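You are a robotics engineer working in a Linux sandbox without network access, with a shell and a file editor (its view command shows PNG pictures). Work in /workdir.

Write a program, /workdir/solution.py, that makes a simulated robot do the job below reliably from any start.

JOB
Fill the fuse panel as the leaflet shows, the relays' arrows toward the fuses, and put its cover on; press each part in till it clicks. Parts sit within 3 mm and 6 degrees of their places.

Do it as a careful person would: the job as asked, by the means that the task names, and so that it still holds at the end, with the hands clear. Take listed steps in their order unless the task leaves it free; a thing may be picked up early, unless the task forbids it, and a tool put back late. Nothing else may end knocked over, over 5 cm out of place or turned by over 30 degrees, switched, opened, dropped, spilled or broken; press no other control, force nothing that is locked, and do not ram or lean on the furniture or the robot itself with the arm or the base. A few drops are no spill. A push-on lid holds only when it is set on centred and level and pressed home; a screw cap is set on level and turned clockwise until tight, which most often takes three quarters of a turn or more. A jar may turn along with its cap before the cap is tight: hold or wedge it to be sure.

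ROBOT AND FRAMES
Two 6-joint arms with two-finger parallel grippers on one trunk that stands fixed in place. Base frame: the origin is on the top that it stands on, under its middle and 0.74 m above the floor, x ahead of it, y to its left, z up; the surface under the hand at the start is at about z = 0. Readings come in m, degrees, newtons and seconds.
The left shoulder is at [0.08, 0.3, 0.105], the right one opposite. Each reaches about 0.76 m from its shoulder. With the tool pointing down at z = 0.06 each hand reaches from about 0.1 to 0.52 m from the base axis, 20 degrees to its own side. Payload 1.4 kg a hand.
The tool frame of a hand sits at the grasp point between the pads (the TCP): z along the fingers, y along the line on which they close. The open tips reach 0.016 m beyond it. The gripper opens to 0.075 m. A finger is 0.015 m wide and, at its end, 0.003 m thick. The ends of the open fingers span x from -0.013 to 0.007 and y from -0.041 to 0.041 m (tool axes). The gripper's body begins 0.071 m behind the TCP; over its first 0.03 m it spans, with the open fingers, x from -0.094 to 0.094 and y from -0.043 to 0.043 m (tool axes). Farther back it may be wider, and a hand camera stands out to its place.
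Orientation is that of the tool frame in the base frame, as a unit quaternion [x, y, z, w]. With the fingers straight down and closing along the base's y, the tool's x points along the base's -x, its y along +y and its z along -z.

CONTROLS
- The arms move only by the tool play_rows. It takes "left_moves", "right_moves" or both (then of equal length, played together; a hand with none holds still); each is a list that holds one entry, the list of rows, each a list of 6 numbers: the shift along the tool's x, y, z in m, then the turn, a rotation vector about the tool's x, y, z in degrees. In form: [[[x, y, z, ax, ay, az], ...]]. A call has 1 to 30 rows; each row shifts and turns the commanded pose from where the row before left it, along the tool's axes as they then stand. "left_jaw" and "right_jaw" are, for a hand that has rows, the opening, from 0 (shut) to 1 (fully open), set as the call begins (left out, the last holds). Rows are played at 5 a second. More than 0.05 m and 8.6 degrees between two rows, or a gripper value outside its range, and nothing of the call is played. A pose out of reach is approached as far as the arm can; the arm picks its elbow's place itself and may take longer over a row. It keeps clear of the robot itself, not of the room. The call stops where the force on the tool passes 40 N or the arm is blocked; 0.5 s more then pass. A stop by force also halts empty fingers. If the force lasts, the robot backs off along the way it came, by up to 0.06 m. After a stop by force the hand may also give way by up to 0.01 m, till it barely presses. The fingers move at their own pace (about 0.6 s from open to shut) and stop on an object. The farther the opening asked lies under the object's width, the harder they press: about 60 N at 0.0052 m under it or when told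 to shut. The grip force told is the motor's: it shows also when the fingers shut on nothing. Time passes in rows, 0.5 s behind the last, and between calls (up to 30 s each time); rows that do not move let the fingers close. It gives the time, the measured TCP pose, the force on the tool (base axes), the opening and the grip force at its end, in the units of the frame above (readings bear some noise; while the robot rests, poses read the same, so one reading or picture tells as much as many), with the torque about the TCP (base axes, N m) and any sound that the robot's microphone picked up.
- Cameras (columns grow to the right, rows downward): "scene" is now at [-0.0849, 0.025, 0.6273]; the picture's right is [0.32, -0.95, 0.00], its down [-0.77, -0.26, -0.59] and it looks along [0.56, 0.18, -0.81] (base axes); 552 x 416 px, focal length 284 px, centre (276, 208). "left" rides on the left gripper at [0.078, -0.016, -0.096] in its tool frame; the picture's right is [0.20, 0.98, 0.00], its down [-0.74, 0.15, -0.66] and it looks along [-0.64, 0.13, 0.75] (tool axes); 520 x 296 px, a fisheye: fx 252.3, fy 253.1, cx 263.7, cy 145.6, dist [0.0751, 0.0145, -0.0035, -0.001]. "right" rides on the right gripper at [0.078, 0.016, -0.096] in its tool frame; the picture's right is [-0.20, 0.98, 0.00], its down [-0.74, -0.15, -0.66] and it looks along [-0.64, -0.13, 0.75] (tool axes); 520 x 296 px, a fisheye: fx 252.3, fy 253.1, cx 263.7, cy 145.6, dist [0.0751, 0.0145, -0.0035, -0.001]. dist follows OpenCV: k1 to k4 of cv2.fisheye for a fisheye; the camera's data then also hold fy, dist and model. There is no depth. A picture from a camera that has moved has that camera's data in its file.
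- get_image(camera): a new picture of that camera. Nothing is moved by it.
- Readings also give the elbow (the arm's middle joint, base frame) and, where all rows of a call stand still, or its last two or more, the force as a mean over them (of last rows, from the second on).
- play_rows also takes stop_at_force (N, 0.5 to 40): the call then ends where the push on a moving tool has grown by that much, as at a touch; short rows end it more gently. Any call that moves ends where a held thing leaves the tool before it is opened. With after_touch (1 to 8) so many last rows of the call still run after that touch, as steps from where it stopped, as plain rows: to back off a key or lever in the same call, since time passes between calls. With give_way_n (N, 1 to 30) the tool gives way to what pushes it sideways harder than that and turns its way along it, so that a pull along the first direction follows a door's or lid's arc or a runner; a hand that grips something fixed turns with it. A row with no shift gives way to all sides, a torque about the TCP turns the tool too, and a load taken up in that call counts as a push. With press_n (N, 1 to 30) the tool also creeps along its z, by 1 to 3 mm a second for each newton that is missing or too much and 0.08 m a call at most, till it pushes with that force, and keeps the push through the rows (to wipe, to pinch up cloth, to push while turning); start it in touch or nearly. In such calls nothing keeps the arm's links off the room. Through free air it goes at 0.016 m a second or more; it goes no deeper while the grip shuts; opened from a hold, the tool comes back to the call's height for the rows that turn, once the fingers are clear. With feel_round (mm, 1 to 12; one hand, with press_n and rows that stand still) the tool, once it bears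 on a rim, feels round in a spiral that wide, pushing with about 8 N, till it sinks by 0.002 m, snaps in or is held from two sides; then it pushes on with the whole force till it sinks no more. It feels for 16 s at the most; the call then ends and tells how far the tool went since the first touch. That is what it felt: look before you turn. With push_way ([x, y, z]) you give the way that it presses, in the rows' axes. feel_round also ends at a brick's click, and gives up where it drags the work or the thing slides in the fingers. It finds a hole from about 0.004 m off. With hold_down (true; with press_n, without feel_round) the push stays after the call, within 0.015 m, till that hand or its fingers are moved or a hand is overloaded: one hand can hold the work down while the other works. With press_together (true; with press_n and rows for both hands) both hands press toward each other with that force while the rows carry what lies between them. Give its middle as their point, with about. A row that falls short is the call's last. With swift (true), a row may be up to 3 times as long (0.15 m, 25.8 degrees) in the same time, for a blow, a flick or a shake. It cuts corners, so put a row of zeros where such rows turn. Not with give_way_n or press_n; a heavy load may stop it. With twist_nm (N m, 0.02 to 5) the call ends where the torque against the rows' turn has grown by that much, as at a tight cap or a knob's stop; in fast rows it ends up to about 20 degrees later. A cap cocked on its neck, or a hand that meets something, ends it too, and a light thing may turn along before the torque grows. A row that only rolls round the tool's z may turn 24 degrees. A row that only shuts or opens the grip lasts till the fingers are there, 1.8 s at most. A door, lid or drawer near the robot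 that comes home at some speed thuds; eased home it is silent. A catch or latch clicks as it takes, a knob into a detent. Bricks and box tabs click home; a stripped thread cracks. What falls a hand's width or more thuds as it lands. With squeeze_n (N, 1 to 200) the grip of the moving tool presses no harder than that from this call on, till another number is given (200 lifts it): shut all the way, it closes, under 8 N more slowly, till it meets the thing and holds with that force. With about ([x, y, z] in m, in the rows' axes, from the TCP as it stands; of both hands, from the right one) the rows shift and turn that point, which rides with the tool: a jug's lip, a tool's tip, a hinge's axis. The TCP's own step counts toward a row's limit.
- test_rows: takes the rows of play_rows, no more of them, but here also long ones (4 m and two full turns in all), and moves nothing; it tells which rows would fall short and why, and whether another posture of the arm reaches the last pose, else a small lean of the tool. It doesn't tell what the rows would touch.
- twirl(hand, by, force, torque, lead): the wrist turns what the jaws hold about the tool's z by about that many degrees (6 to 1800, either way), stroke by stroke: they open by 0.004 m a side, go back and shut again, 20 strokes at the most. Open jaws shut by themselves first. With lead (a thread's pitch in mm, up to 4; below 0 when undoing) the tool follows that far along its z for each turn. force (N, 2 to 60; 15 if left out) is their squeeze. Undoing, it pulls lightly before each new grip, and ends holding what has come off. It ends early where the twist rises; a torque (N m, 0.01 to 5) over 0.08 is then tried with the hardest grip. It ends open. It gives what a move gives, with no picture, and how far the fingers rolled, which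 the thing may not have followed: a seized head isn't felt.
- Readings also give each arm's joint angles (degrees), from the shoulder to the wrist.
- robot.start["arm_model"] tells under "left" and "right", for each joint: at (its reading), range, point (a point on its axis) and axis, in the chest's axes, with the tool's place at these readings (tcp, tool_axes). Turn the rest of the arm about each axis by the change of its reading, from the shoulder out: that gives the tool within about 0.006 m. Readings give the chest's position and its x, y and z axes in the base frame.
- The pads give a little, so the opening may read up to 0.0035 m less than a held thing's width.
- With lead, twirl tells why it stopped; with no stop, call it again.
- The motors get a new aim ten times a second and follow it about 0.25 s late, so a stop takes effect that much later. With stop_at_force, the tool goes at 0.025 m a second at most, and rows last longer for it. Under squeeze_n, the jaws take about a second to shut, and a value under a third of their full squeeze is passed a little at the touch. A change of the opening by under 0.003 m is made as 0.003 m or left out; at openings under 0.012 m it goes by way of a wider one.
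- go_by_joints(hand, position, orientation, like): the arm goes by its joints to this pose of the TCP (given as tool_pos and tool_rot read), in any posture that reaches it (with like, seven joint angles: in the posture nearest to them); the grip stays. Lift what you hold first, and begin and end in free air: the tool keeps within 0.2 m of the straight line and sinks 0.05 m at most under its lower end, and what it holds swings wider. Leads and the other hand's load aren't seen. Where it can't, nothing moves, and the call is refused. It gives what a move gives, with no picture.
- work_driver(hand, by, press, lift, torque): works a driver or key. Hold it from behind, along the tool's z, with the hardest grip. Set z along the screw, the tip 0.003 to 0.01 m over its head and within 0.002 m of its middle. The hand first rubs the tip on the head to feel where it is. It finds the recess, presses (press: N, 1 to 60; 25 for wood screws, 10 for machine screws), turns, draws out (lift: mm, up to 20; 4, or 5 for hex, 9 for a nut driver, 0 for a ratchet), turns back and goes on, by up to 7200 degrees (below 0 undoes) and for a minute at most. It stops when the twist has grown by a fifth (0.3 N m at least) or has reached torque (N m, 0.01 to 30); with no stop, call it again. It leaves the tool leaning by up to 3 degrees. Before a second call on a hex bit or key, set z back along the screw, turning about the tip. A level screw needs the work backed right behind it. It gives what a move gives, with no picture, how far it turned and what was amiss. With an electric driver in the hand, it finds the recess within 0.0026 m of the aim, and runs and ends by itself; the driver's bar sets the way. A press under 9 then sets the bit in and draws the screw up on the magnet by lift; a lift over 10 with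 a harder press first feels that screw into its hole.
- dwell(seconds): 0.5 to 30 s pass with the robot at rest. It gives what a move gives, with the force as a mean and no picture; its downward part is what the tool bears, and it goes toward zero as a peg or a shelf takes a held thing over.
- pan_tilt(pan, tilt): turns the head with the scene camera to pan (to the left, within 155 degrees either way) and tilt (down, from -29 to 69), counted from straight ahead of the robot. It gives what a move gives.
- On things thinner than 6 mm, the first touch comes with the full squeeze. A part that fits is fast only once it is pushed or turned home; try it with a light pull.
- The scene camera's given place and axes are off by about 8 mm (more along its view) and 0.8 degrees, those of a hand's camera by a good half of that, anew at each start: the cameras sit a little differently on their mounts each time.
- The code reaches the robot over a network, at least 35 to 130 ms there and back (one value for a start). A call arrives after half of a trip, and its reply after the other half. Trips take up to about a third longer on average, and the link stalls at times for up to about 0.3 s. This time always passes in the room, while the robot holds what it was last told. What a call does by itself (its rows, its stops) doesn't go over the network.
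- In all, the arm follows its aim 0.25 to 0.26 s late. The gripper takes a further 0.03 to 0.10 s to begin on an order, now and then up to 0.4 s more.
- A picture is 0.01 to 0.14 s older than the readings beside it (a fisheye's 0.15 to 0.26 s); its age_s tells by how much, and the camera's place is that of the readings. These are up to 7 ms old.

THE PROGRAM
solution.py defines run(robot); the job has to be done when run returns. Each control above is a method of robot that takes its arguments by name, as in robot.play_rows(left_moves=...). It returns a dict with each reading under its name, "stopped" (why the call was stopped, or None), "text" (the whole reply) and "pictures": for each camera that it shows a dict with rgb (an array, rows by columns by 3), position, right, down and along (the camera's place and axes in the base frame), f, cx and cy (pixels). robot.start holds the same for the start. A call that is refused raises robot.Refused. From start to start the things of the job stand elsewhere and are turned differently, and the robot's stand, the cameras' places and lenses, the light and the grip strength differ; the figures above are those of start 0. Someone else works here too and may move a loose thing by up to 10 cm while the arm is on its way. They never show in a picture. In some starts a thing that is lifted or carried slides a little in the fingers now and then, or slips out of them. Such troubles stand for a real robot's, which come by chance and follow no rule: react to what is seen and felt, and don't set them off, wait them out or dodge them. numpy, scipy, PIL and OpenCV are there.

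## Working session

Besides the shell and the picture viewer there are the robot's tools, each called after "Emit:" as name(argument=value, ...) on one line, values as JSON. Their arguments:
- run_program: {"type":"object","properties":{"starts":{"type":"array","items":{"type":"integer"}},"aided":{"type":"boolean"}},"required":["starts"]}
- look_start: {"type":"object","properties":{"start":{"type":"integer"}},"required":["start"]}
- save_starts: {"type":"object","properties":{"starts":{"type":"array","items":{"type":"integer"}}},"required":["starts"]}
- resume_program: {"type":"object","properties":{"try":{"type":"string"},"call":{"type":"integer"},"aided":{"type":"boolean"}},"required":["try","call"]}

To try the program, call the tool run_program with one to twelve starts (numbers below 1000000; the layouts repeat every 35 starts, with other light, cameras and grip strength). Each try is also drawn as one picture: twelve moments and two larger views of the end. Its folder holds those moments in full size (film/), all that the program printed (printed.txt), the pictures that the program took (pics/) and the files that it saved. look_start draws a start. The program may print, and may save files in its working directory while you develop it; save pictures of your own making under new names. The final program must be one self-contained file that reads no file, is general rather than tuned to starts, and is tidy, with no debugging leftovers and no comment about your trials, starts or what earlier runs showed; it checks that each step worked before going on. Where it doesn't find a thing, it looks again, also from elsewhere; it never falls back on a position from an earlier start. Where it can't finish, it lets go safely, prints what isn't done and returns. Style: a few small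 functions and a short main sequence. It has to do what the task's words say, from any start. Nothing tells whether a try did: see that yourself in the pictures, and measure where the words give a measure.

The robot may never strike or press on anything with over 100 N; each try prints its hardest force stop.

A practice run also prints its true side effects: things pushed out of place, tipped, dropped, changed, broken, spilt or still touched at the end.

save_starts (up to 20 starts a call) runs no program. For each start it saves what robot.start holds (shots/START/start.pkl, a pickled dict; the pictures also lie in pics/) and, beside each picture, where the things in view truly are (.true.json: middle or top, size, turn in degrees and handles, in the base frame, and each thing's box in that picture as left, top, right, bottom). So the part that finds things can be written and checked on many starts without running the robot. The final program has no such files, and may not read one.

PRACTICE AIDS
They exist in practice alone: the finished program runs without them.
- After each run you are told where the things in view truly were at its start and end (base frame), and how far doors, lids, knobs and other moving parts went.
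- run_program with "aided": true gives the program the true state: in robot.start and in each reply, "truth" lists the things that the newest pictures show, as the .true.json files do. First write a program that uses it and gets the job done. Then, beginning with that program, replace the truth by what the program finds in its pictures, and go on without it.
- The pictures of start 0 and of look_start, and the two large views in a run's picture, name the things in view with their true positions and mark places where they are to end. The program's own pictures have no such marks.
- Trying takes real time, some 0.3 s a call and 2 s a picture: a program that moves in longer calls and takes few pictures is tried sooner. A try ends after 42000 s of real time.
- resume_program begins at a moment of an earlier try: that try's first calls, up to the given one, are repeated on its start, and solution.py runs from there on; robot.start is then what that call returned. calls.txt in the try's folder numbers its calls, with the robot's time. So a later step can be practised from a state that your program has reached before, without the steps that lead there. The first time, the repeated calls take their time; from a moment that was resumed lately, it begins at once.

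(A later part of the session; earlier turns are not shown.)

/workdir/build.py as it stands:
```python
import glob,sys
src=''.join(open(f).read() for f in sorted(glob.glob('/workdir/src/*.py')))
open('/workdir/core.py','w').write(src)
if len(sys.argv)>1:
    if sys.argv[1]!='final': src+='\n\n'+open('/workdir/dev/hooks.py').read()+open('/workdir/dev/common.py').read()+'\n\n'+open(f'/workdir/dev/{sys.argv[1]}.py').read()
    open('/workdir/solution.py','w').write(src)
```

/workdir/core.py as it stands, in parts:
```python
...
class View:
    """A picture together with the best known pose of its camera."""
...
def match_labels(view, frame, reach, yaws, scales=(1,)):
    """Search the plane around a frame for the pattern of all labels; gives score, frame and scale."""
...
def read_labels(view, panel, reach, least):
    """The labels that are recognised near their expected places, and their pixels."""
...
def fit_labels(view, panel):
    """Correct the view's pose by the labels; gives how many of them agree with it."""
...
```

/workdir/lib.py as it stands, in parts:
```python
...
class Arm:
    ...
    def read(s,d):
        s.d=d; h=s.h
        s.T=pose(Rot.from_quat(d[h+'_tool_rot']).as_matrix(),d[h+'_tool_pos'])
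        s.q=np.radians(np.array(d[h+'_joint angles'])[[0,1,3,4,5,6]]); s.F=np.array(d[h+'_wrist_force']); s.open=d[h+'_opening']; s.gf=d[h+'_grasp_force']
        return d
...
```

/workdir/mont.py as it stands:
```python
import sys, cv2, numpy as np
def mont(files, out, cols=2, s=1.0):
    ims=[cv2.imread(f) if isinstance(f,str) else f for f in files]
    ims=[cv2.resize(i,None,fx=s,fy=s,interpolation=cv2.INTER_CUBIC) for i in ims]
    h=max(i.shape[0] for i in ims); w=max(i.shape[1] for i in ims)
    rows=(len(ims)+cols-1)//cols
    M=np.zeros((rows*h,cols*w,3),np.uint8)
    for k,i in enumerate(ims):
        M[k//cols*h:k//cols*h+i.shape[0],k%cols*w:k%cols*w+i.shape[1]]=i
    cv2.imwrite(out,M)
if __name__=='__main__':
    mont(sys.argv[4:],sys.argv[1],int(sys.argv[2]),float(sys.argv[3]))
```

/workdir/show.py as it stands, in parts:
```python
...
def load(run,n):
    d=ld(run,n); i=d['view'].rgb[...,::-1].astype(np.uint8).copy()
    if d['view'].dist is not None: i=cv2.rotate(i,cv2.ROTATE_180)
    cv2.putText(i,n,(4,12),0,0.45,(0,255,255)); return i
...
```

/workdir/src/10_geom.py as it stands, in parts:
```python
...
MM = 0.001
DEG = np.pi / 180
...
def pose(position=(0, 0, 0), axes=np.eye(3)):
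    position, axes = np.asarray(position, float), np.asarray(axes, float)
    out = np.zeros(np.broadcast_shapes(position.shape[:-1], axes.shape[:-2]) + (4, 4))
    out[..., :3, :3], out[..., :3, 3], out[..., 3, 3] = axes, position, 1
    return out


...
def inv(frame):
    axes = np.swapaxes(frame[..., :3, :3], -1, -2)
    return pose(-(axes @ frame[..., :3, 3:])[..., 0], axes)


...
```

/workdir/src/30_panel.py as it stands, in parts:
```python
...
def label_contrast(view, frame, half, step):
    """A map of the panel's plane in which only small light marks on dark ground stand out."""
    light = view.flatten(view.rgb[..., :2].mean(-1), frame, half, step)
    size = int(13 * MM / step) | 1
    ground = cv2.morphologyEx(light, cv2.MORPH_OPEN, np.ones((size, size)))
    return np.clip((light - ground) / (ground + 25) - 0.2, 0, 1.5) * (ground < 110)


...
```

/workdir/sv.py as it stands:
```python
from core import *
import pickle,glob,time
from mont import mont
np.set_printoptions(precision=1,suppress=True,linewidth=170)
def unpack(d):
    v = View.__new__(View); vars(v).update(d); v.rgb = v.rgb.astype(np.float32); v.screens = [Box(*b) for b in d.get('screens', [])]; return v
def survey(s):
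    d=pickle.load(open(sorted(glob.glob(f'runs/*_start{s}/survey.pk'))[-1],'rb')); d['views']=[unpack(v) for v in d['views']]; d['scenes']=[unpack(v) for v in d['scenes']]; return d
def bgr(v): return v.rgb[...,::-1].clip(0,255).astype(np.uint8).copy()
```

Emit:
run_program(starts=[0,3,7,9,12,17,19,20,23,27,31,32])

```text
start 0: the program ran to its end; ended at 306 s after 183 calls; force stops 0; side effects: none; picture: runs/023_start0/film.png
truly, at the start (base frame, m): fifty amp fuse middle [0.217, 0.349, 0.005], turned 175.0 degrees; thirty amp fuse middle [0.268, 0.346, 0.005], turned -58.0 degrees; twenty amp fuse middle [0.194, 0.212, 0.005], turned -99.0 degrees; sixty amp fuse middle [0.43, 0.64, 0.005], turned 133.0 degrees; forty amp fuse middle [0.245, 0.654, 0.005], turned 28.0 degrees; twenty amp fuse middle [0.442, 0.117, 0.005], turned -100.0 degrees; sixty amp fuse middle [0.452, 0.383, 0.005], turned -52.0 degrees; fifty amp fuse middle [0.467, 0.503, 0.005], turned -77.0 degrees; twenty amp fuse middle [0.116, 0.158, 0.005], turned 129.0 degrees; forty amp fuse middle [0.437, 0.57, 0.005], turned 137.0 degrees; thirty amp fuse middle [0.197, 0.551, 0.005], turned -142.0 degrees; grey relay middle [0.311, -0.251, 0.014], turned 2.0 degrees; white relay middle [0.115, 0.023, 0.014], turned -19.0 degrees; grey relay middle [0.149, -0.188, 0.014], turned -74.0 degrees; grey relay middle [0.118, -0.072, 0.014], turned -173.0 degrees; white relay middle [0.182, 0.122, 0.014], turned 82.0 degrees
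truly, at the end (base frame, m): fifty amp fuse middle [0.217, 0.349, 0.005], turned 175.0 degrees; thirty amp fuse middle [0.268, 0.346, 0.005], turned -58.0 degrees; twenty amp fuse middle [0.194, 0.212, 0.005], turned -99.0 degrees; sixty amp fuse middle [0.43, 0.64, 0.005], turned 133.0 degrees; forty amp fuse middle [0.245, 0.654, 0.005], turned 28.0 degrees; thirty amp fuse middle [0.175, 0.409, 0.005], turned 122.0 degrees; twenty amp fuse middle [0.442, 0.117, 0.005], turned -100.0 degrees; sixty amp fuse middle [0.452, 0.383, 0.005], turned -52.0 degrees; fifty amp fuse middle [0.467, 0.503, 0.005], turned -77.0 degrees; twenty amp fuse middle [0.116, 0.158, 0.005], turned 129.0 degrees; forty amp fuse middle [0.437, 0.57, 0.005], turned 137.0 degrees; thirty amp fuse middle [0.197, 0.551, 0.005], turned -142.0 degrees; grey relay middle [0.311, -0.251, 0.014], turned 2.0 degrees; white relay middle [0.115, 0.023, 0.014], turned -19.0 degrees; grey relay middle [0.149, -0.188, 0.014], turned -74.0 degrees; grey relay middle [0.118, -0.072, 0.014], turned -173.0 degrees

start 3: the program ran to its end; ended at 326 s after 188 calls; force stops 0; side effects: none; picture: runs/023_start3/film.png
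truly, at the start (base frame, m): fifty amp fuse middle [0.477, 0.153, 0.005], turned 30.0 degrees; thirty amp fuse middle [0.545, 0.377, 0.005], turned -72.0 degrees; twenty amp fuse middle [0.427, 0.284, 0.005], turned -90.0 degrees; sixty amp fuse middle [0.47, 0.373, 0.005], turned 84.0 degrees; forty amp fuse middle [0.234, 0.184, 0.005], turned -134.0 degrees; thirty amp fuse middle [0.367, 0.133, 0.005], turned -170.0 degrees; sixty amp fuse middle [0.184, -0.088, 0.005], turned -21.0 degrees; fifty amp fuse middle [0.391, 0.455, 0.005], turned 164.0 degrees; twenty amp fuse middle [0.455, 0.21, 0.005], turned 88.0 degrees; forty amp fuse middle [0.202, 0.021, 0.005], turned -86.0 degrees; thirty amp fuse middle [0.115, 0.018, 0.005], turned -164.0 degrees; grey relay middle [0.159, -0.207, 0.014], turned -145.0 degrees; white relay middle [0.117, -0.045, 0.014], turned 45.0 degrees; grey relay middle [0.395, -0.384, 0.014], turned -80.0 degrees; grey relay middle [0.439, -0.142, 0.014], turned 155.0 degrees; white relay middle [0.299, -0.462, 0.014], turned -13.0 degrees
truly, at the end (base frame, m): fifty amp fuse middle [0.477, 0.153, 0.005], turned 30.0 degrees; thirty amp fuse middle [0.545, 0.377, 0.005], turned -72.0 degrees; twenty amp fuse middle [0.427, 0.284, 0.005], turned -90.0 degrees; sixty amp fuse middle [0.47, 0.373, 0.005], turned 84.0 degrees; forty amp fuse middle [0.234, 0.184, 0.005], turned -134.0 degrees; thirty amp fuse middle [0.367, 0.133, 0.005], turned -170.0 degrees; twenty amp fuse middle [0.183, 0.41, 0.005], turned 25.0 degrees; sixty amp fuse middle [0.184, -0.088, 0.005], turned -21.0 degrees; fifty amp fuse middle [0.391, 0.455, 0.005], turned 164.0 degrees; twenty amp fuse middle [0.455, 0.21, 0.005], turned 88.0 degrees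; forty amp fuse middle [0.202, 0.021, 0.005], turned -86.0 degrees; thirty amp fuse middle [0.115, 0.018, 0.005], turned -164.0 degrees; grey relay middle [0.159, -0.207, 0.014], turned -145.0 degrees; white relay middle [0.117, -0.045, 0.014], turned 45.0 degrees; grey relay middle [0.395, -0.384, 0.014], turned -80.0 degrees; grey relay middle [0.439, -0.142, 0.014], turned 155.0 degrees

start 7: the program ran to its end; ended at 265 s after 163 calls; force stops 0; side effects: none; picture: runs/023_start7/film.png
truly, at the start (base frame, m): fifty amp fuse middle [0.476, 0.209, 0.005], turned 26.0 degrees; thirty amp fuse middle [0.378, 0.236, 0.005], turned -54.0 degrees; twenty amp fuse middle [0.076, -0.135, 0.005], turned -114.0 degrees; sixty amp fuse middle [0.413, -0.054, 0.005], turned 6.0 degrees; forty amp fuse middle [0.187, 0.102, 0.005], turned -26.0 degrees; thirty amp fuse middle [0.223, 0.176, 0.005], turned -12.0 degrees; twenty amp fuse middle [0.211, -0.126, 0.005], turned -94.0 degrees; sixty amp fuse middle [0.215, -0.034, 0.005], turned 85.0 degrees; fifty amp fuse middle [0.425, -0.112, 0.021], turned -27.0 degrees; twenty amp fuse middle [0.131, -0.047, 0.005], turned -62.0 degrees; forty amp fuse middle [0.463, -0.01, 0.005], turned -88.0 degrees; thirty amp fuse middle [0.317, 0.279, 0.005], turned 9.0 degrees; grey relay middle [0.152, -0.173, 0.014], turned 73.0 degrees; grey relay middle [0.218, -0.315, 0.014], turned -3.0 degrees; grey relay middle [0.18, -0.49, 0.014], turned -177.0 degrees; white relay middle [0.08, -0.616, 0.014], turned 73.0 degrees
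truly, at the end (base frame, m): fifty amp fuse middle [0.476, 0.209, 0.005], turned 26.0 degrees; thirty amp fuse middle [0.378, 0.236, 0.005], turned -54.0 degrees; twenty amp fuse middle [0.076, -0.135, 0.005], turned -114.0 degrees; sixty amp fuse middle [0.413, -0.054, 0.005], turned 6.0 degrees; forty amp fuse middle [0.161, 0.01, 0.005], turned -28.0 degrees; thirty amp fuse middle [0.223, 0.176, 0.005], turned -12.0 degrees; twenty amp fuse middle [0.211, -0.126, 0.005], turned -94.0 degrees; sixty amp fuse middle [0.215, -0.034, 0.005], turned 85.0 degrees; fifty amp fuse middle [0.425, -0.112, 0.021], turned -27.0 degrees; twenty amp fuse middle [0.131, -0.047, 0.005], turned -62.0 degrees; forty amp fuse middle [0.463, -0.01, 0.005], turned -88.0 degrees; thirty amp fuse middle [0.317, 0.279, 0.005], turned 9.0 degrees; grey relay middle [0.152, -0.173, 0.014], turned 73.0 degrees; white relay middle [0.137, -0.371, 0.014], turned 97.0 degrees; grey relay middle [0.218, -0.315, 0.014], turned -3.0 degrees; white relay middle [0.08, -0.616, 0.014], turned 73.0 degrees

start 9: the program ran to its end; ended at 250 s after 157 calls; force stops 0; side effects: none; picture: runs/023_start9/film.png
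truly, at the start (base frame, m): fifty amp fuse middle [0.49, -0.004, 0.005], turned -113.0 degrees; thirty amp fuse middle [0.426, 0.028, 0.005], turned 26.0 degrees; twenty amp fuse middle [0.47, 0.236, 0.005], turned 149.0 degrees; sixty amp fuse middle [0.211, -0.156, 0.005], turned -67.0 degrees; forty amp fuse middle [0.357, 0.276, 0.005], turned 130.0 degrees; thirty amp fuse middle [0.135, 0.154, 0.005], turned 76.0 degrees; twenty amp fuse middle [0.467, -0.064, 0.005], turned 69.0 degrees; sixty amp fuse middle [0.199, -0.066, 0.005], turned -168.0 degrees; fifty amp fuse middle [0.463, 0.143, 0.005], turned 97.0 degrees; twenty amp fuse middle [0.452, 0.089, 0.005], turned -163.0 degrees; forty amp fuse middle [0.474, -0.186, 0.005], turned -18.0 degrees; thirty amp fuse middle [0.406, -0.057, 0.005], turned 119.0 degrees; grey relay middle [0.078, -0.562, 0.014], turned 141.0 degrees; white relay middle [0.486, -0.293, 0.014], turned 168.0 degrees; grey relay middle [0.049, -0.467, 0.014], turned 61.0 degrees; grey relay middle [0.2, -0.254, 0.014], turned -29.0 degrees
truly, at the end (base frame, m): fifty amp fuse middle [0.49, -0.004, 0.005], turned -113.0 degrees; thirty amp fuse middle [0.426, 0.028, 0.005], turned 26.0 degrees; twenty amp fuse middle [0.47, 0.236, 0.005], turned 149.0 degrees; sixty amp fuse middle [0.211, -0.156, 0.005], turned -67.0 degrees; forty amp fuse middle [0.357, 0.276, 0.005], turned 130.0 degrees; thirty amp fuse middle [0.135, 0.154, 0.005], turned 76.0 degrees; twenty amp fuse middle [0.467, -0.064, 0.005], turned 69.0 degrees; sixty amp fuse middle [0.199, -0.066, 0.005], turned -168.0 degrees; fifty amp fuse middle [0.463, 0.143, 0.005], turned 97.0 degrees; twenty amp fuse middle [0.452, 0.089, 0.005], turned -163.0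 degrees; forty amp fuse middle [0.474, -0.186, 0.005], turned -18.0 degrees; thirty amp fuse middle [0.406, -0.057, 0.005], turned 119.0 degrees; grey relay middle [0.078, -0.562, 0.014], turned 141.0 degrees; white relay middle [0.486, -0.293, 0.014], turned 168.0 degrees; grey relay middle [0.049, -0.467, 0.014], turned 61.0 degrees; grey relay middle [0.2, -0.254, 0.014], turned -29.0 degrees

start 12: the program ran to its end; ended at 297 s after 173 calls; force stops 0; side effects: none; picture: runs/023_start12/film.png
truly, at the start (base frame, m): fifty amp fuse middle [0.477, 0.343, 0.005], turned -4.0 degrees; thirty amp fuse middle [0.39, 0.342, 0.005], turned 9.0 degrees; twenty amp fuse middle [0.177, 0.53, 0.005], turned 100.0 degrees; sixty amp fuse middle [0.45, 0.626, 0.005], turned -35.0 degrees; forty amp fuse middle [0.134, 0.621, 0.005], turned 127.0 degrees; thirty amp fuse middle [0.461, 0.152, 0.005], turned -158.0 degrees; twenty amp fuse middle [0.325, 0.367, 0.005], turned 41.0 degrees; sixty amp fuse middle [0.222, 0.119, 0.005], turned -179.0 degrees; fifty amp fuse middle [0.441, 0.335, 0.005], turned -88.0 degrees; twenty amp fuse middle [0.223, 0.315, 0.005], turned 45.0 degrees; forty amp fuse middle [0.475, 0.441, 0.005], turned -16.0 degrees; thirty amp fuse middle [0.42, 0.429, 0.005], turned -109.0 degrees; grey relay middle [0.177, 0.055, 0.014], turned -111.0 degrees; white relay middle [0.178, 0.188, 0.014], turned -9.0 degrees; grey relay middle [0.312, 0.063, 0.018], turned -117.0 degrees; grey relay middle [0.113, -0.119, 0.014], turned -103.0 degrees
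truly, at the end (base frame, m): fifty amp fuse middle [0.477, 0.343, 0.005], turned -4.0 degrees; thirty amp fuse middle [0.39, 0.342, 0.005], turned 9.0 degrees; twenty amp fuse middle [0.177, 0.53, 0.005], turned 100.0 degrees; sixty amp fuse middle [0.45, 0.626, 0.005], turned -35.0 degrees; forty amp fuse middle [0.134, 0.621, 0.005], turned 127.0 degrees; thirty amp fuse middle [0.461, 0.152, 0.005], turned -158.0 degrees; twenty amp fuse middle [0.325, 0.367, 0.005], turned 41.0 degrees; sixty amp fuse middle [0.222, 0.119, 0.005], turned -179.0 degrees; fifty amp fuse middle [0.441, 0.335, 0.005], turned -88.0 degrees; twenty amp fuse middle [0.223, 0.315, 0.005], turned 45.0 degrees; forty amp fuse middle [0.475, 0.441, 0.005], turned -16.0 degrees; thirty amp fuse middle [0.42, 0.429, 0.005], turned -109.0 degrees; grey relay middle [0.177, 0.055, 0.014], turned -111.0 degrees; white relay middle [0.178, 0.188, 0.014], turned -9.0 degrees; grey relay middle [0.312, 0.063, 0.018], turned -117.0 degrees; grey relay middle [0.113, -0.119, 0.014], turned -103.0 degrees

start 17: the program ran to its end; ended at 320 s after 175 calls; force stops 0; side effects: none; picture: runs/023_start17/film.png
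truly, at the start (base frame, m): fifty amp fuse middle [0.422, 0.518, 0.005], turned -138.0 degrees; thirty amp fuse middle [0.435, 0.433, 0.005], turned 31.0 degrees; twenty amp fuse middle [0.145, 0.45, 0.005], turned 69.0 degrees; sixty amp fuse middle [0.426, 0.303, 0.009], turned 0.0 degrees; forty amp fuse middle [0.209, 0.606, 0.005], turned 89.0 degrees; thirty amp fuse middle [0.489, 0.214, 0.005], turned -69.0 degrees; twenty amp fuse middle [0.16, 0.227, 0.005], turned -123.0 degrees; sixty amp fuse middle [0.499, 0.372, 0.005], turned -34.0 degrees; fifty amp fuse middle [0.474, 0.594, 0.005], turned 88.0 degrees; twenty amp fuse middle [0.201, 0.347, 0.005], turned 126.0 degrees; forty amp fuse middle [0.164, 0.485, 0.005], turned 73.0 degrees; thirty amp fuse middle [0.404, 0.632, 0.005], turned -174.0 degrees; grey relay middle [0.422, -0.243, 0.014], turned -154.0 degrees; white relay middle [0.308, -0.238, 0.014], turned 153.0 degrees; grey relay middle [0.13, -0.065, 0.014], turned -2.0 degrees; grey relay middle [0.242, -0.296, 0.014], turned -95.0 degrees
truly, at the end (base frame, m): fifty amp fuse middle [0.422, 0.518, 0.005], turned -138.0 degrees; thirty amp fuse middle [0.441, 0.37, 0.005], turned 33.0 degrees; sixty amp fuse middle [0.426, 0.303, 0.009], turned 0.0 degrees; thirty amp fuse middle [0.489, 0.214, 0.005], turned -69.0 degrees; twenty amp fuse middle [0.16, 0.227, 0.005], turned -123.0 degrees; sixty amp fuse middle [0.499, 0.372, 0.005], turned -34.0 degrees; fifty amp fuse middle [0.474, 0.594, 0.005], turned 88.0 degrees; twenty amp fuse middle [0.201, 0.347, 0.005], turned 126.0 degrees; thirty amp fuse middle [0.404, 0.632, 0.005], turned -174.0 degrees; grey relay middle [0.422, -0.243, 0.014], turned -154.0 degrees;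 white relay middle [0.308, -0.238, 0.014], turned 153.0 degrees; grey relay middle [0.13, -0.065, 0.014], turned -2.0 degrees; grey relay middle [0.242, -0.296, 0.014], turned -95.0 degrees; white relay middle [0.103, -0.011, 0.014], turned -57.0 degrees; clear cover middle [0.473, -0.043, 0.028], turned -130.0 degrees

start 19: the program ran to its end; ended at 306 s after 171 calls; force stops 0; side effects: none; picture: runs/023_start19/film.png
truly, at the start (base frame, m): fifty amp fuse middle [0.289, 0.332, 0.005], turned -158.0 degrees; thirty amp fuse middle [0.181, 0.195, 0.005], turned 5.0 degrees; twenty amp fuse middle [0.428, 0.061, 0.005], turned -95.0 degrees; sixty amp fuse middle [0.425, -0.144, 0.005], turned -84.0 degrees; forty amp fuse middle [0.347, -0.021, 0.005], turned -25.0 degrees; thirty amp fuse middle [0.435, 0.229, 0.005], turned 99.0 degrees; twenty amp fuse middle [0.257, -0.019, 0.009], turned 142.0 degrees; sixty amp fuse middle [0.168, -0.121, 0.005], turned -12.0 degrees; fifty amp fuse middle [0.18, 0.002, 0.005], turned 108.0 degrees; twenty amp fuse middle [0.228, 0.321, 0.005], turned -29.0 degrees; forty amp fuse middle [0.368, 0.037, 0.005], turned 135.0 degrees; thirty amp fuse middle [0.385, 0.172, 0.005], turned 121.0 degrees; grey relay middle [0.333, -0.395, 0.014], turned 87.0 degrees; white relay middle [0.16, -0.237, 0.014], turned 37.0 degrees; grey relay middle [0.14, -0.483, 0.014], turned -23.0 degrees; grey relay middle [0.384, -0.223, 0.014], turned 0.0 degrees
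truly, at the end (base frame, m): fifty amp fuse middle [0.289, 0.332, 0.005], turned -158.0 degrees; thirty amp fuse middle [0.181, 0.195, 0.005], turned 5.0 degrees; twenty amp fuse middle [0.428, 0.061, 0.005], turned -95.0 degrees; sixty amp fuse middle [0.425, -0.144, 0.005], turned -84.0 degrees; forty amp fuse middle [0.347, -0.021, 0.005], turned -25.0 degrees; thirty amp fuse middle [0.435, 0.229, 0.005], turned 99.0 degrees; twenty amp fuse middle [0.257, -0.019, 0.009], turned 142.0 degrees; sixty amp fuse middle [0.168, -0.121, 0.005], turned -12.0 degrees; fifty amp fuse middle [0.18, 0.002, 0.005], turned 108.0 degrees; twenty amp fuse middle [0.228, 0.321, 0.005], turned -29.0 degrees; forty amp fuse middle [0.368, 0.037, 0.005], turned 135.0 degrees; thirty amp fuse middle [0.385, 0.172, 0.005], turned 121.0 degrees; grey relay middle [0.333, -0.395, 0.014], turned 87.0 degrees; white relay middle [0.16, -0.237, 0.014], turned 37.0 degrees; grey relay middle [0.14, -0.483, 0.014], turned -23.0 degrees; grey relay middle [0.384, -0.223, 0.014], turned 0.0 degrees

start 20: the program ran to its end; ended at 329 s after 175 calls; force stops 0; side effects: none; picture: runs/023_start20/film.png
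truly, at the start (base frame, m): fifty amp fuse middle [0.488, 0.375, 0.005], turned -77.0 degrees; thirty amp fuse middle [0.303, 0.372, 0.025], turned -90.0 degrees; twenty amp fuse middle [0.36, 0.231, 0.005], turned -151.0 degrees; sixty amp fuse middle [0.195, 0.425, 0.005], turned -152.0 degrees; thirty amp fuse middle [0.453, 0.306, 0.005], turned -109.0 degrees; twenty amp fuse middle [0.127, 0.203, 0.005], turned -114.0 degrees; sixty amp fuse middle [0.421, 0.369, 0.005], turned 179.0 degrees; fifty amp fuse middle [0.426, 0.201, 0.015], turned -140.0 degrees; twenty amp fuse middle [0.139, 0.111, 0.005], turned -100.0 degrees; forty amp fuse middle [0.205, 0.235, 0.005], turned 71.0 degrees; thirty amp fuse middle [0.479, 0.237, 0.005], turned -140.0 degrees; grey relay middle [0.341, -0.361, 0.014], turned -40.0 degrees; white relay middle [0.487, 0.098, 0.014], turned 105.0 degrees; grey relay middle [0.054, -0.1, 0.014], turned 158.0 degrees; grey relay middle [0.08, 0.031, 0.014], turned -167.0 degrees; white relay middle [0.25, -0.383, 0.014], turned 43.0 degrees
truly, at the end (base frame, m): fifty amp fuse middle [0.488, 0.375, 0.005], turned -77.0 degrees; thirty amp fuse middle [0.303, 0.372, 0.025], turned -90.0 degrees; twenty amp fuse middle [0.36, 0.231, 0.005], turned -151.0 degrees; sixty amp fuse middle [0.195, 0.425, 0.005], turned -152.0 degrees; forty amp fuse middle [0.181, 0.365, 0.005], turned -141.0 degrees; thirty amp fuse middle [0.453, 0.306, 0.005], turned -109.0 degrees; twenty amp fuse middle [0.127, 0.203, 0.005], turned -114.0 degrees; sixty amp fuse middle [0.421, 0.369, 0.005], turned 179.0 degrees; fifty amp fuse middle [0.426, 0.201, 0.015], turned -140.0 degrees; twenty amp fuse middle [0.139, 0.111, 0.005], turned -100.0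 degrees; forty amp fuse middle [0.205, 0.235, 0.005], turned 71.0 degrees; thirty amp fuse middle [0.479, 0.237, 0.005], turned -140.0 degrees; grey relay middle [0.341, -0.361, 0.014], turned -40.0 degrees; white relay middle [0.487, 0.098, 0.014], turned 105.0 degrees; grey relay middle [0.054, -0.1, 0.014], turned 158.0 degrees; grey relay middle [0.08, 0.031, 0.014], turned -167.0 degrees

start 23: the program crashed; ended at 189 s after 104 calls; force stops 0; side effects: none; picture: runs/023_start23/film.png
truly, at the start (base frame, m): fifty amp fuse middle [0.349, -0.033, 0.005], turned -144.0 degrees; thirty amp fuse middle [0.124, 0.079, 0.005], turned -149.0 degrees; twenty amp fuse middle [0.43, 0.051, 0.005], turned -125.0 degrees; sixty amp fuse middle [0.417, -0.044, 0.005], turned -167.0 degrees; forty amp fuse middle [0.513, -0.025, 0.005], turned 142.0 degrees; thirty amp fuse middle [0.375, 0.202, 0.005], turned -171.0 degrees; twenty amp fuse middle [0.22, -0.132, 0.005], turned 98.0 degrees; sixty amp fuse middle [0.317, 0.287, 0.005], turned 40.0 degrees; fifty amp fuse middle [0.12, -0.005, 0.005], turned 172.0 degrees; twenty amp fuse middle [0.09, -0.143, 0.005], turned 173.0 degrees; forty amp fuse middle [0.51, 0.155, 0.005], turned 27.0 degrees; thirty amp fuse middle [0.232, 0.254, 0.005], turned 176.0 degrees; grey relay middle [0.255, -0.505, 0.025], turned -90.0 degrees; white relay middle [0.165, -0.326, 0.014], turned -18.0 degrees; grey relay middle [0.08, -0.464, 0.014], turned -90.0 degrees; grey relay middle [0.163, -0.185, 0.014], turned 8.0 degrees
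truly, at the end (base frame, m): fifty amp fuse middle [0.349, -0.033, 0.005], turned -144.0 degrees; thirty amp fuse middle [0.124, 0.079, 0.005], turned -149.0 degrees; twenty amp fuse middle [0.43, 0.051, 0.005], turned -125.0 degrees; sixty amp fuse middle [0.417, -0.044, 0.005], turned -167.0 degrees; forty amp fuse middle [0.513, -0.025, 0.005], turned 142.0 degrees; thirty amp fuse middle [0.375, 0.202, 0.005], turned -171.0 degrees; twenty amp fuse middle [0.22, -0.132, 0.005], turned 98.0 degrees; sixty amp fuse middle [0.317, 0.287, 0.005], turned 40.0 degrees; fifty amp fuse middle [0.12, -0.005, 0.005], turned 172.0 degrees; twenty amp fuse middle [0.09, -0.143, 0.005], turned 173.0 degrees; forty amp fuse middle [0.51, 0.155, 0.005], turned 27.0 degrees; thirty amp fuse middle [0.232, 0.254, 0.005], turned 176.0 degrees; grey relay middle [0.255, -0.505, 0.025], turned -90.0 degrees; white relay middle [0.165, -0.326, 0.014], turned -18.0 degrees; grey relay middle [0.08, -0.464, 0.014], turned -90.0 degrees; grey relay middle [0.163, -0.185, 0.014], turned 8.0 degrees
Traceback (most recent call last):
  File "solution.py", line 969, in run
    learn_arm(room, a); log(a.name, len(a.sightings), a.flaws[:6] / DEG, a.eye[:3, 3] * 1000, a.flaws[24:] * 1000, room.panel[:3, 3] * 1000, heading(room.panel[:3, 0]) / DEG, robot.t)
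    ~~~~~~~~~^^^^^^^^^
  File "solution.py", line 871, in learn_arm
    raise Trouble(f'the {arm.name} camera cannot make out the panel')
<run_path>.Trouble: the right camera cannot make out the panel

start 27: the program ran to its end; ended at 323 s after 177 calls; force stops 0; side effects: none; picture: runs/023_start27/film.png
truly, at the start (base frame, m): fifty amp fuse middle [0.329, 0.287, 0.005], turned 102.0 degrees; thirty amp fuse middle [0.014, 0.145, 0.005], turned 161.0 degrees; twenty amp fuse middle [0.099, 0.035, 0.005], turned 92.0 degrees; sixty amp fuse middle [0.267, 0.176, 0.005], turned -9.0 degrees; forty amp fuse middle [0.142, 0.205, 0.005], turned 92.0 degrees; thirty amp fuse middle [0.35, 0.172, 0.005], turned 17.0 degrees; twenty amp fuse middle [0.109, -0.018, 0.005], turned -26.0 degrees; sixty amp fuse middle [0.335, -0.052, 0.005], turned 23.0 degrees; fifty amp fuse middle [0.192, 0.432, 0.005], turned 152.0 degrees; twenty amp fuse middle [0.074, 0.137, 0.005], turned 82.0 degrees; forty amp fuse middle [0.379, 0.429, 0.005], turned -43.0 degrees; thirty amp fuse middle [0.334, 0.232, 0.005], turned -106.0 degrees; grey relay middle [0.218, -0.35, 0.014], turned -115.0 degrees; white relay middle [0.105, -0.121, 0.014], turned 102.0 degrees; grey relay middle [0.025, -0.138, 0.014], turned -155.0 degrees; grey relay middle [-0.04, -0.266, 0.014], turned -47.0 degrees
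truly, at the end (base frame, m): fifty amp fuse middle [0.329, 0.287, 0.005], turned 102.0 degrees; thirty amp fuse middle [0.014, 0.145, 0.005], turned 161.0 degrees; twenty amp fuse middle [0.099, 0.035, 0.005], turned 92.0 degrees; sixty amp fuse middle [0.267, 0.176, 0.005], turned -9.0 degrees; forty amp fuse middle [0.142, 0.205, 0.005], turned 92.0 degrees; thirty amp fuse middle [0.35, 0.172, 0.005], turned 17.0 degrees; twenty amp fuse middle [0.109, -0.018, 0.005], turned -26.0 degrees; sixty amp fuse middle [0.335, -0.052, 0.005], turned 23.0 degrees; fifty amp fuse middle [0.192, 0.432, 0.005], turned 152.0 degrees; twenty amp fuse middle [0.074, 0.137, 0.005], turned 82.0 degrees; forty amp fuse middle [0.379, 0.429, 0.005], turned -43.0 degrees; thirty amp fuse middle [0.334, 0.232, 0.005], turned -106.0 degrees; grey relay middle [0.218, -0.35, 0.014], turned -115.0 degrees; white relay middle [0.105, -0.121, 0.014], turned 102.0 degrees; grey relay middle [0.025, -0.138, 0.014], turned -155.0 degrees; grey relay middle [-0.04, -0.266, 0.014], turned -47.0 degrees

start 31: the program ran to its end; ended at 308 s after 180 calls; force stops 0; side effects: none; picture: runs/023_start31/film.png
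truly, at the start (base frame, m): fifty amp fuse middle [0.423, 0.076, 0.005], turned -117.0 degrees; thirty amp fuse middle [0.209, -0.018, 0.005], turned 147.0 degrees; twenty amp fuse middle [0.397, -0.021, 0.005], turned -48.0 degrees; sixty amp fuse middle [0.169, 0.054, 0.005], turned 176.0 degrees; forty amp fuse middle [0.463, 0.248, 0.005], turned 179.0 degrees; thirty amp fuse middle [0.143, 0.206, 0.005], turned 33.0 degrees; twenty amp fuse middle [0.198, -0.183, 0.005], turned -112.0 degrees; sixty amp fuse middle [0.268, -0.017, 0.005], turned -79.0 degrees; fifty amp fuse middle [0.438, 0.154, 0.005], turned -138.0 degrees; twenty amp fuse middle [0.222, 0.27, 0.005], turned -93.0 degrees; forty amp fuse middle [0.33, -0.007, 0.007], turned 90.0 degrees; thirty amp fuse middle [0.099, 0.02, 0.005], turned -168.0 degrees; grey relay middle [0.114, -0.155, 0.014], turned -26.0 degrees; white relay middle [0.467, -0.161, 0.014], turned -105.0 degrees; grey relay middle [0.083, -0.466, 0.014], turned 0.0 degrees; grey relay middle [0.337, -0.289, 0.018], turned -82.0 degrees
truly, at the end (base frame, m): fifty amp fuse middle [0.423, 0.076, 0.005], turned -117.0 degrees; thirty amp fuse middle [0.209, -0.018, 0.005], turned 147.0 degrees; twenty amp fuse middle [0.397, -0.021, 0.005], turned -48.0 degrees; sixty amp fuse middle [0.169, 0.054, 0.005], turned 176.0 degrees; forty amp fuse middle [0.463, 0.248, 0.005], turned 179.0 degrees; thirty amp fuse middle [0.143, 0.206, 0.005], turned 33.0 degrees; twenty amp fuse middle [0.198, -0.183, 0.005], turned -112.0 degrees; sixty amp fuse middle [0.268, -0.017, 0.005], turned -79.0 degrees; fifty amp fuse middle [0.438, 0.154, 0.005], turned -138.0 degrees; twenty amp fuse middle [0.222, 0.27, 0.005], turned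 -93.0 degrees; forty amp fuse middle [0.33, -0.007, 0.007], turned 90.0 degrees; thirty amp fuse middle [0.099, 0.02, 0.005], turned -168.0 degrees; grey relay middle [0.114, -0.155, 0.014], turned -26.0 degrees; white relay middle [0.467, -0.161, 0.014], turned -105.0 degrees; grey relay middle [0.083, -0.466, 0.014], turned 0.0 degrees; grey relay middle [0.337, -0.289, 0.018], turned -82.0 degrees

start 32: the program ran to its end; ended at 308 s after 170 calls; force stops 0; side effects: none; picture: runs/023_start32/film.png
truly, at the start (base frame, m): fifty amp fuse middle [0.477, 0.175, 0.005], turned 152.0 degrees; thirty amp fuse middle [0.141, 0.018, 0.005], turned -44.0 degrees; twenty amp fuse middle [0.357, 0.143, 0.005], turned 61.0 degrees; sixty amp fuse middle [0.312, 0.477, 0.005], turned -67.0 degrees; forty amp fuse middle [0.261, 0.148, 0.005], turned -22.0 degrees; thirty amp fuse middle [0.432, 0.283, 0.005], turned -144.0 degrees; twenty amp fuse middle [0.487, 0.014, 0.005], turned 61.0 degrees; sixty amp fuse middle [0.394, 0.427, 0.005], turned 87.0 degrees; fifty amp fuse middle [0.153, 0.199, 0.005], turned -103.0 degrees; twenty amp fuse middle [0.417, 0.183, 0.005], turned 79.0 degrees; forty amp fuse middle [0.178, 0.094, 0.005], turned -151.0 degrees; thirty amp fuse middle [0.212, 0.39, 0.005], turned -179.0 degrees; grey relay middle [0.167, -0.16, 0.014], turned -106.0 degrees; white relay middle [0.441, -0.053, 0.014], turned 149.0 degrees; grey relay middle [0.335, -0.15, 0.014], turned 3.0 degrees; white relay middle [0.223, -0.098, 0.014], turned 81.0 degrees
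truly, at the end (base frame, m): fifty amp fuse middle [0.477, 0.175, 0.005], turned 152.0 degrees; thirty amp fuse middle [0.141, 0.018, 0.005], turned -44.0 degrees; twenty amp fuse middle [0.357, 0.143, 0.005], turned 61.0 degrees; sixty amp fuse middle [0.312, 0.477, 0.005], turned -67.0 degrees; forty amp fuse middle [0.261, 0.148, 0.005], turned -22.0 degrees; thirty amp fuse middle [0.432, 0.283, 0.005], turned -144.0 degrees; twenty amp fuse middle [0.487, 0.014, 0.005], turned 61.0 degrees; sixty amp fuse middle [0.394, 0.427, 0.005], turned 87.0 degrees; fifty amp fuse middle [0.153, 0.199, 0.005], turned -103.0 degrees; twenty amp fuse middle [0.417, 0.183, 0.005], turned 79.0 degrees; forty amp fuse middle [0.178, 0.094, 0.005], turned -151.0 degrees; thirty amp fuse middle [0.212, 0.39, 0.005], turned -179.0 degrees; grey relay middle [0.167, -0.16, 0.014], turned -106.0 degrees; white relay middle [0.441, -0.053, 0.014], turned 149.0 degrees; grey relay middle [0.136, -0.348, 0.014], turned 101.0 degrees; grey relay middle [0.335, -0.15, 0.014], turned 3.0 degrees
```

```bash
cd /workdir && for s in 0 3 7 9 12 17 19 20 27 31 32; do echo $s $(grep -E '\] (left|right) ' runs/023_start$s/log.txt | sed 's/.*\] \[/[/;s/  */ /g' | tr '\n' '|'); done; cat runs/023_start23/log.txt | cut -c1-200; ls runs/023_start23/pics | grep png | tr '\n' ' '
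```

```text
0 [333.25 200.41 39.97] 0.8220897234104261 89.3|[332.3 202.15 39.95] 0.9402209532428099 177.6|
3 [331.29 0.5 39.98] -0.4536336158505507 94.2|[333.21 0.24 39.97] -0.08706524035398229 183.0|
7 [ 330.5 -201.05 40.01] -1.3546625785004602 83.4|[ 333.66 -199.9 39.99] -0.8183259615649306 145.5|
9 [ 331.82 -199.15 39.99] -0.3227566987466097 79.6|[ 332.78 -200.17 39.99] -0.1892212379585659 144.4|
12 [331.53 199.69 39.99] -0.3663763973508769 78.6|[333.23 199.19 39.97] 0.41359598182133134 143.9|
17 [332.02 198.48 39.98] -0.520609214889848 113.7|[333.4 199.29 40. ] 0.15770096482815266 177.7|
19 [ 285.3 -152.09 39.99] 0.2568621701231265 78.0|[ 282.89 -148.53 39.98] 0.09469310694194319 173.5|
20 [333.46 100.03 39.97] 0.6666706159965066 85.2|[332.57 100.35 39.95] 0.5108823595232505 160.1|
27 [232.52 -1.04 40.01] -0.4773824527837044 63.9|[234.77 -0.04 40.02] 0.12478648409628906 131.1|
31 [ 328.15 -151.86 40.01] -1.0096774142188816 91.0|[ 333.41 -150.94 40.01] -0.29637077892349056 157.7|
32 [331.2 -0.63 39.99] -0.6410456933325392 81.6|[334.69 -0.14 39.98] 0.115493452530754 151.2|
[9] 0.9057958 [ 0.33 -0.21  0.04]
[32] LEAN left 20 [ -0.11   6.25 -10.78   8.82   0.15  -1.51] [-41.55  55.02 -40.76 -28.17 -54.78  35.14]
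[35] LEAN left 12 [-0.67  0.56 -4.71  4.29  2.29 -0.86] [-48.94  39.96 -19.66 -40.89 -30.99 101.36]
[41] LEAN left 12 [ -0.     6.45 -11.     7.32   0.07  -2.81] [-59.96  47.02 -46.44 -25.15  -0.56  50.1 ]
[42] left 9 [ 0.15  0.78 -0.24 -1.44 -0.95  2.61] [ 82.67 -20.86 -97.62] [-1.82  3.53  4.73] [ 332.87 -203.38   40.  ] -0.8093828151207847 74.4
[45] LEAN left 26 [-3.6   0.47 -4.94  1.58  1.92  1.31] [ 78.96 -10.45   0.15 -25.92  -0.2   -4.62]
000_left.png 000_right.png 000_scene.png 011_scene.png 015_left.png 020_left.png 025_left.png 029_left.png 032_left.png 037_left.png 042_left.png 046_left.png 049_left.png 053_left.png 060_right.png 066_right.png 070_right.png 073_right.png 077_right.png 080_right.png 086_right.png 090_right.png 093_right.png 097_right.png 102_right.png 107_right.png 110_right.png 113_right.png 118_right.png 121_right.png 124_right.png 128_right.png 
```

```bash
cd /workdir && rm -f v/a.png; python3 mont.py v/a.png 3 0.75 runs/023_start23/pics/{011_scene,020_left,060_right,066_right,070_right,073_right}.png; grep -n -i -A3 "leans\|LEAN" runs/023_start{7,9}/log.txt | cut -c1-170 | head -20; sed -n 30,33p runs/023_start23/calls.txt | cut -c1-300
```

```text
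30 56.1 s test_rows
31 62.7 s play_rows
32 64.5 s play_rows
33 64.6 s get_image
```

View /workdir/v/a.png

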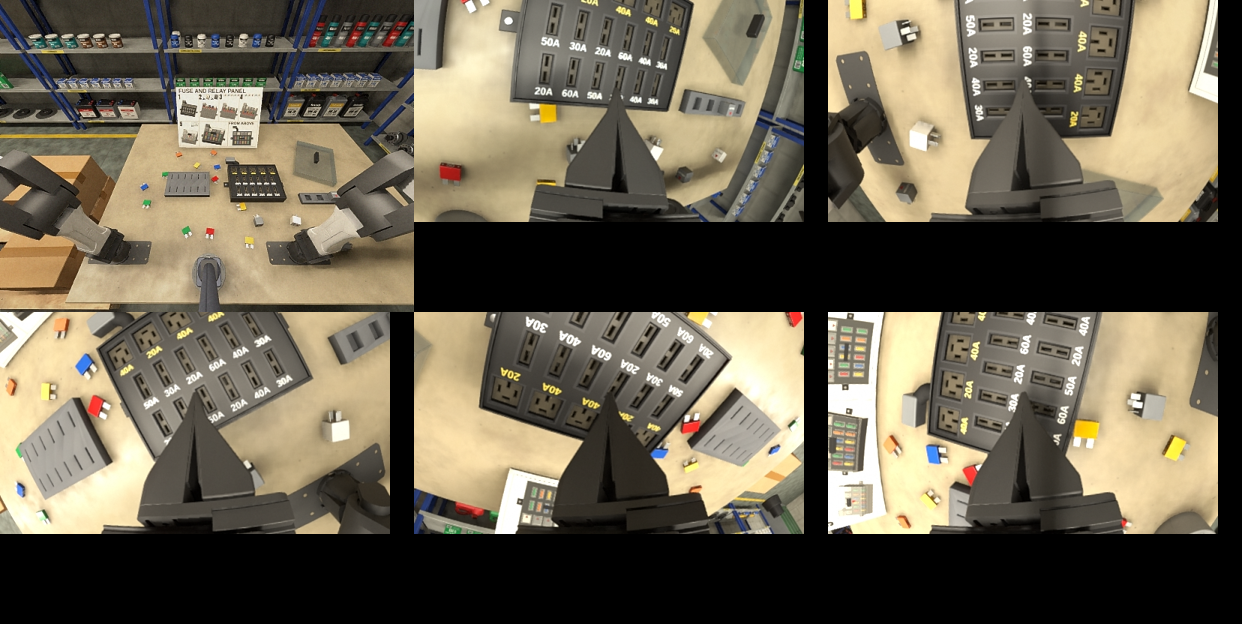

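```bash
cd /workdir && grep -h -E "LEAN|TEXT" runs/023_start*/log.txt | cut -c1-150 | head -20; grep -c LEAN runs/023_start*/log.txt | tr '\n' ' '; cat > t13.py <<'E'
from sv import *
import json
from PIL import Image
def pic(f):
    j=json.load(open(f[:-4]+'.json')); j['rgb']=np.array(Image.open(f).convert('RGB')); return j
if __name__=='__main__':
  P=pose([.333,-.2,.04])
  for f in sorted(glob.glob('runs/023_start23/pics/*_right.png'))[1:]:
    v=View(pic(f)); m=match_labels(v,P,50*MM,np.arange(-6,7,2)*DEG,(0.88,0.94,1,1.06,1.12)); loc=inv(m[1])@v.frame; out=[]
    for row in (0,-1,1):
        v.frame=P@pose(loc[:3,3]/m[2]+row*52*MM*X,loc[:3,:3]); n=len(read_labels(v,P,8*MM,.66)[0]); out.append((n,fit_labels(v,P)))
    print(f[-13:-10],round(float(m[0]),2),m[2],(m[1][:3,3]-P[:3,3])*1000,out)
E
python3 t13.py
```

```text
[32] LEAN left 20 [ -0.11   6.25 -10.78   8.82   0.15  -1.51] [-41.55  55.02 -40.76 -28.17 -54.78  35.14]
[35] LEAN left 12 [-0.67  0.56 -4.71  4.29  2.29 -0.86] [-48.94  39.96 -19.66 -40.89 -30.99 101.36]
[41] LEAN left 12 [ -0.     6.45 -11.     7.32   0.07  -2.81] [-59.96  47.02 -46.44 -25.15  -0.56  50.1 ]
[45] LEAN left 26 [-3.6   0.47 -4.94  1.58  1.92  1.31] [ 78.96 -10.45   0.15 -25.92  -0.2   -4.62]
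[131] LEAN right 10 [-0.29  2.63 -3.59  2.42 -0.67  0.89] [-33.7   43.59 -52.88 -13.21  15.97 -58.83]
runs/023_start0/log.txt:0 runs/023_start12/log.txt:0 runs/023_start17/log.txt:0 runs/023_start19/log.txt:0 runs/023_start20/log.txt:0 runs/023_start23/log.txt:4 runs/023_start27/log.txt:0 runs/023_start3/log.txt:1 runs/023_start31/log.txt:0 runs/023_start32/log.txt:0 runs/023_start7/log.txt:0 runs/023_start9/log.txt:0 060 0.25 1 [18.1  9.3  0. ] [(0, 0), (0, 0), (0, 0)]
066 0.27 0.94 [ 20.2 -13.    0. ] [(0, 0), (0, 0), (0, 0)]
070 0.3 1 [10.2 -4.9  0. ] [(0, 0), (0, 0), (0, 0)]
073 0.27 1 [ 22.1 -17.7   0. ] [(0, 0), (0, 0), (0, 0)]
077 0.43 1 [-3.7 10.2  0. ] [(10, 10), (5, 0), (5, 0)]
080 0.24 0.94 [16.4 -6.9  0. ] [(0, 0), (0, 0), (0, 0)]
086 0.35 1.06 [29.4 12.   0. ] [(0, 0), (0, 0), (0, 0)]
090 0.53 0.94 [-12.4  -9.    0. ] [(13, 13), (8, 5), (6, 0)]
093 0.56 0.88 [-16.5   5.4   0. ] [(12, 11), (5, 0), (6, 0)]
097 0.52 1 [ -8.7 -14.6   0. ] [(11, 11), (7, 0), (5, 0)]
102 0.25 1.06 [40.1  9.3  0. ] [(0, 0), (0, 0), (0, 0)]
107 0.22 0.88 [  8.4 -19.9   0. ] [(0, 0), (0, 0), (0, 0)]
110 0.32 0.88 [-15.6 -14.8   0. ] [(10, 10), (5, 0), (4, 5)]
113 0.25 0.94 [ 17.4 -19.7   0. ] [(0, 0), (0, 0), (0, 0)]
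118 0.27 1 [19.6  9.4  0. ] [(0, 0), (0, 0), (0, 0)]
121 0.26 1 [-3.9  8.2  0. ] [(9, 9), (5, 0), (4, 0)]
124 0.5 0.94 [-12.4   7.9   0. ] [(10, 10), (4, 0), (5, 0)]
128 0.25 0.94 [ 14.8 -13.6   0. ] [(0, 0), (0, 0), (0, 0)]
```

```bash
cd /workdir && cat > solution.py <<'E'
def run(robot):
    print([l for l in robot.start['text'].split('\n') if not l.startswith(('left_','right_'))])
E
python3 - <<'E'
p='/workdir/src/30_panel.py'; s=open(p).read()
s=s.replace("* (ground < 110)","* (ground < 0.75 * np.percentile(light, 95))")
open(p,'w').write(s)
E
python3 build.py; python3 t13.py
```

```text
060 0.31 1 [-6.2  9.6  0. ] [(9, 9), (4, 0), (4, 0)]
066 0.3 0.94 [ -1.3 -14.    0. ] [(13, 12), (7, 0), (8, 0)]
070 0.29 1 [-11.   -2.8   0. ] [(13, 12), (8, 0), (5, 0)]
073 0.26 1 [ 22.2 -17.7   0. ] [(0, 0), (0, 0), (0, 0)]
077 0.43 1 [-3.7 10.2  0. ] [(10, 10), (5, 0), (5, 0)]
080 0.22 0.94 [16.5 -6.9  0. ] [(0, 0), (0, 0), (0, 0)]
086 0.32 1.06 [29.4 12.   0. ] [(0, 0), (0, 0), (0, 0)]
090 0.53 0.94 [-12.4  -9.    0. ] [(13, 13), (8, 5), (6, 0)]
093 0.56 0.88 [-16.5   5.4   0. ] [(12, 11), (5, 0), (6, 0)]
097 0.52 1 [ -8.7 -14.5   0. ] [(11, 11), (7, 0), (5, 0)]
102 0.23 1.06 [40.1  9.2  0. ] [(0, 0), (0, 0), (0, 0)]
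107 0.31 0.88 [ -9.6 -13.9   0. ] [(12, 11), (6, 5), (7, 5)]
110 0.34 0.88 [-16.5 -14.7   0. ] [(11, 10), (6, 0), (5, 5)]
113 0.23 0.94 [ 17.4 -19.7   0. ] [(0, 0), (0, 0), (0, 0)]
118 0.26 1 [19.6  9.3  0. ] [(0, 0), (0, 0), (0, 0)]
121 0.35 1 [-3.6  8.6  0. ] [(9, 9), (5, 0), (4, 0)]
124 0.5 0.94 [-12.4   7.9   0. ] [(10, 10), (4, 0), (5, 0)]
128 0.26 1 [ -8.1 -12.7   0. ] [(10, 10), (5, 0), (5, 5)]
```

Emit:
resume_program(try="023_start23", call=31)

```text
start 23: the program ran to its end; ended at 63 s after 0 calls; force stops 0; side effects: none; picture: runs/024_start23/film.png
truly, at the start (base frame, m): fifty amp fuse middle [0.349, -0.033, 0.005], turned -144.0 degrees; thirty amp fuse middle [0.124, 0.079, 0.005], turned -149.0 degrees; twenty amp fuse middle [0.43, 0.051, 0.005], turned -125.0 degrees; sixty amp fuse middle [0.417, -0.044, 0.005], turned -167.0 degrees; forty amp fuse middle [0.513, -0.025, 0.005], turned 142.0 degrees; thirty amp fuse middle [0.375, 0.202, 0.005], turned -171.0 degrees; twenty amp fuse middle [0.22, -0.132, 0.005], turned 98.0 degrees; sixty amp fuse middle [0.317, 0.287, 0.005], turned 40.0 degrees; fifty amp fuse middle [0.12, -0.005, 0.005], turned 172.0 degrees; twenty amp fuse middle [0.09, -0.143, 0.005], turned 173.0 degrees; forty amp fuse middle [0.51, 0.155, 0.005], turned 27.0 degrees; thirty amp fuse middle [0.232, 0.254, 0.005], turned 176.0 degrees; grey relay middle [0.255, -0.505, 0.025], turned -90.0 degrees; white relay middle [0.165, -0.326, 0.014], turned -18.0 degrees; grey relay middle [0.08, -0.464, 0.014], turned -90.0 degrees; grey relay middle [0.163, -0.185, 0.014], turned 8.0 degrees
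truly, at the end (base frame, m): fifty amp fuse middle [0.349, -0.033, 0.005], turned -144.0 degrees; thirty amp fuse middle [0.124, 0.079, 0.005], turned -149.0 degrees; twenty amp fuse middle [0.43, 0.051, 0.005], turned -125.0 degrees; sixty amp fuse middle [0.417, -0.044, 0.005], turned -167.0 degrees; forty amp fuse middle [0.513, -0.025, 0.005], turned 142.0 degrees; thirty amp fuse middle [0.375, 0.202, 0.005], turned -171.0 degrees; twenty amp fuse middle [0.22, -0.132, 0.005], turned 98.0 degrees; sixty amp fuse middle [0.317, 0.287, 0.005], turned 40.0 degrees; fifty amp fuse middle [0.12, -0.005, 0.005], turned 172.0 degrees; twenty amp fuse middle [0.09, -0.143, 0.005], turned 173.0 degrees; forty amp fuse middle [0.51, 0.155, 0.005], turned 27.0 degrees; thirty amp fuse middle [0.232, 0.254, 0.005], turned 176.0 degrees; grey relay middle [0.255, -0.505, 0.025], turned -90.0 degrees; white relay middle [0.165, -0.326, 0.014], turned -18.0 degrees; grey relay middle [0.08, -0.464, 0.014], turned -90.0 degrees; grey relay middle [0.163, -0.185, 0.014], turned 8.0 degrees
['time: 62.7', "left joints allow a turn about the tool's z of: [140.0, -100.0]", 'chest position: [-0.0, 0.0002, 0.1051]', 'chest axes: [[1.0, 0.0, 0.0], [0.0, 1.0, 0.0], [0.0, 0.0, 1.0]]', 'head pan, tilt: [-0.1, 48.1]']
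```

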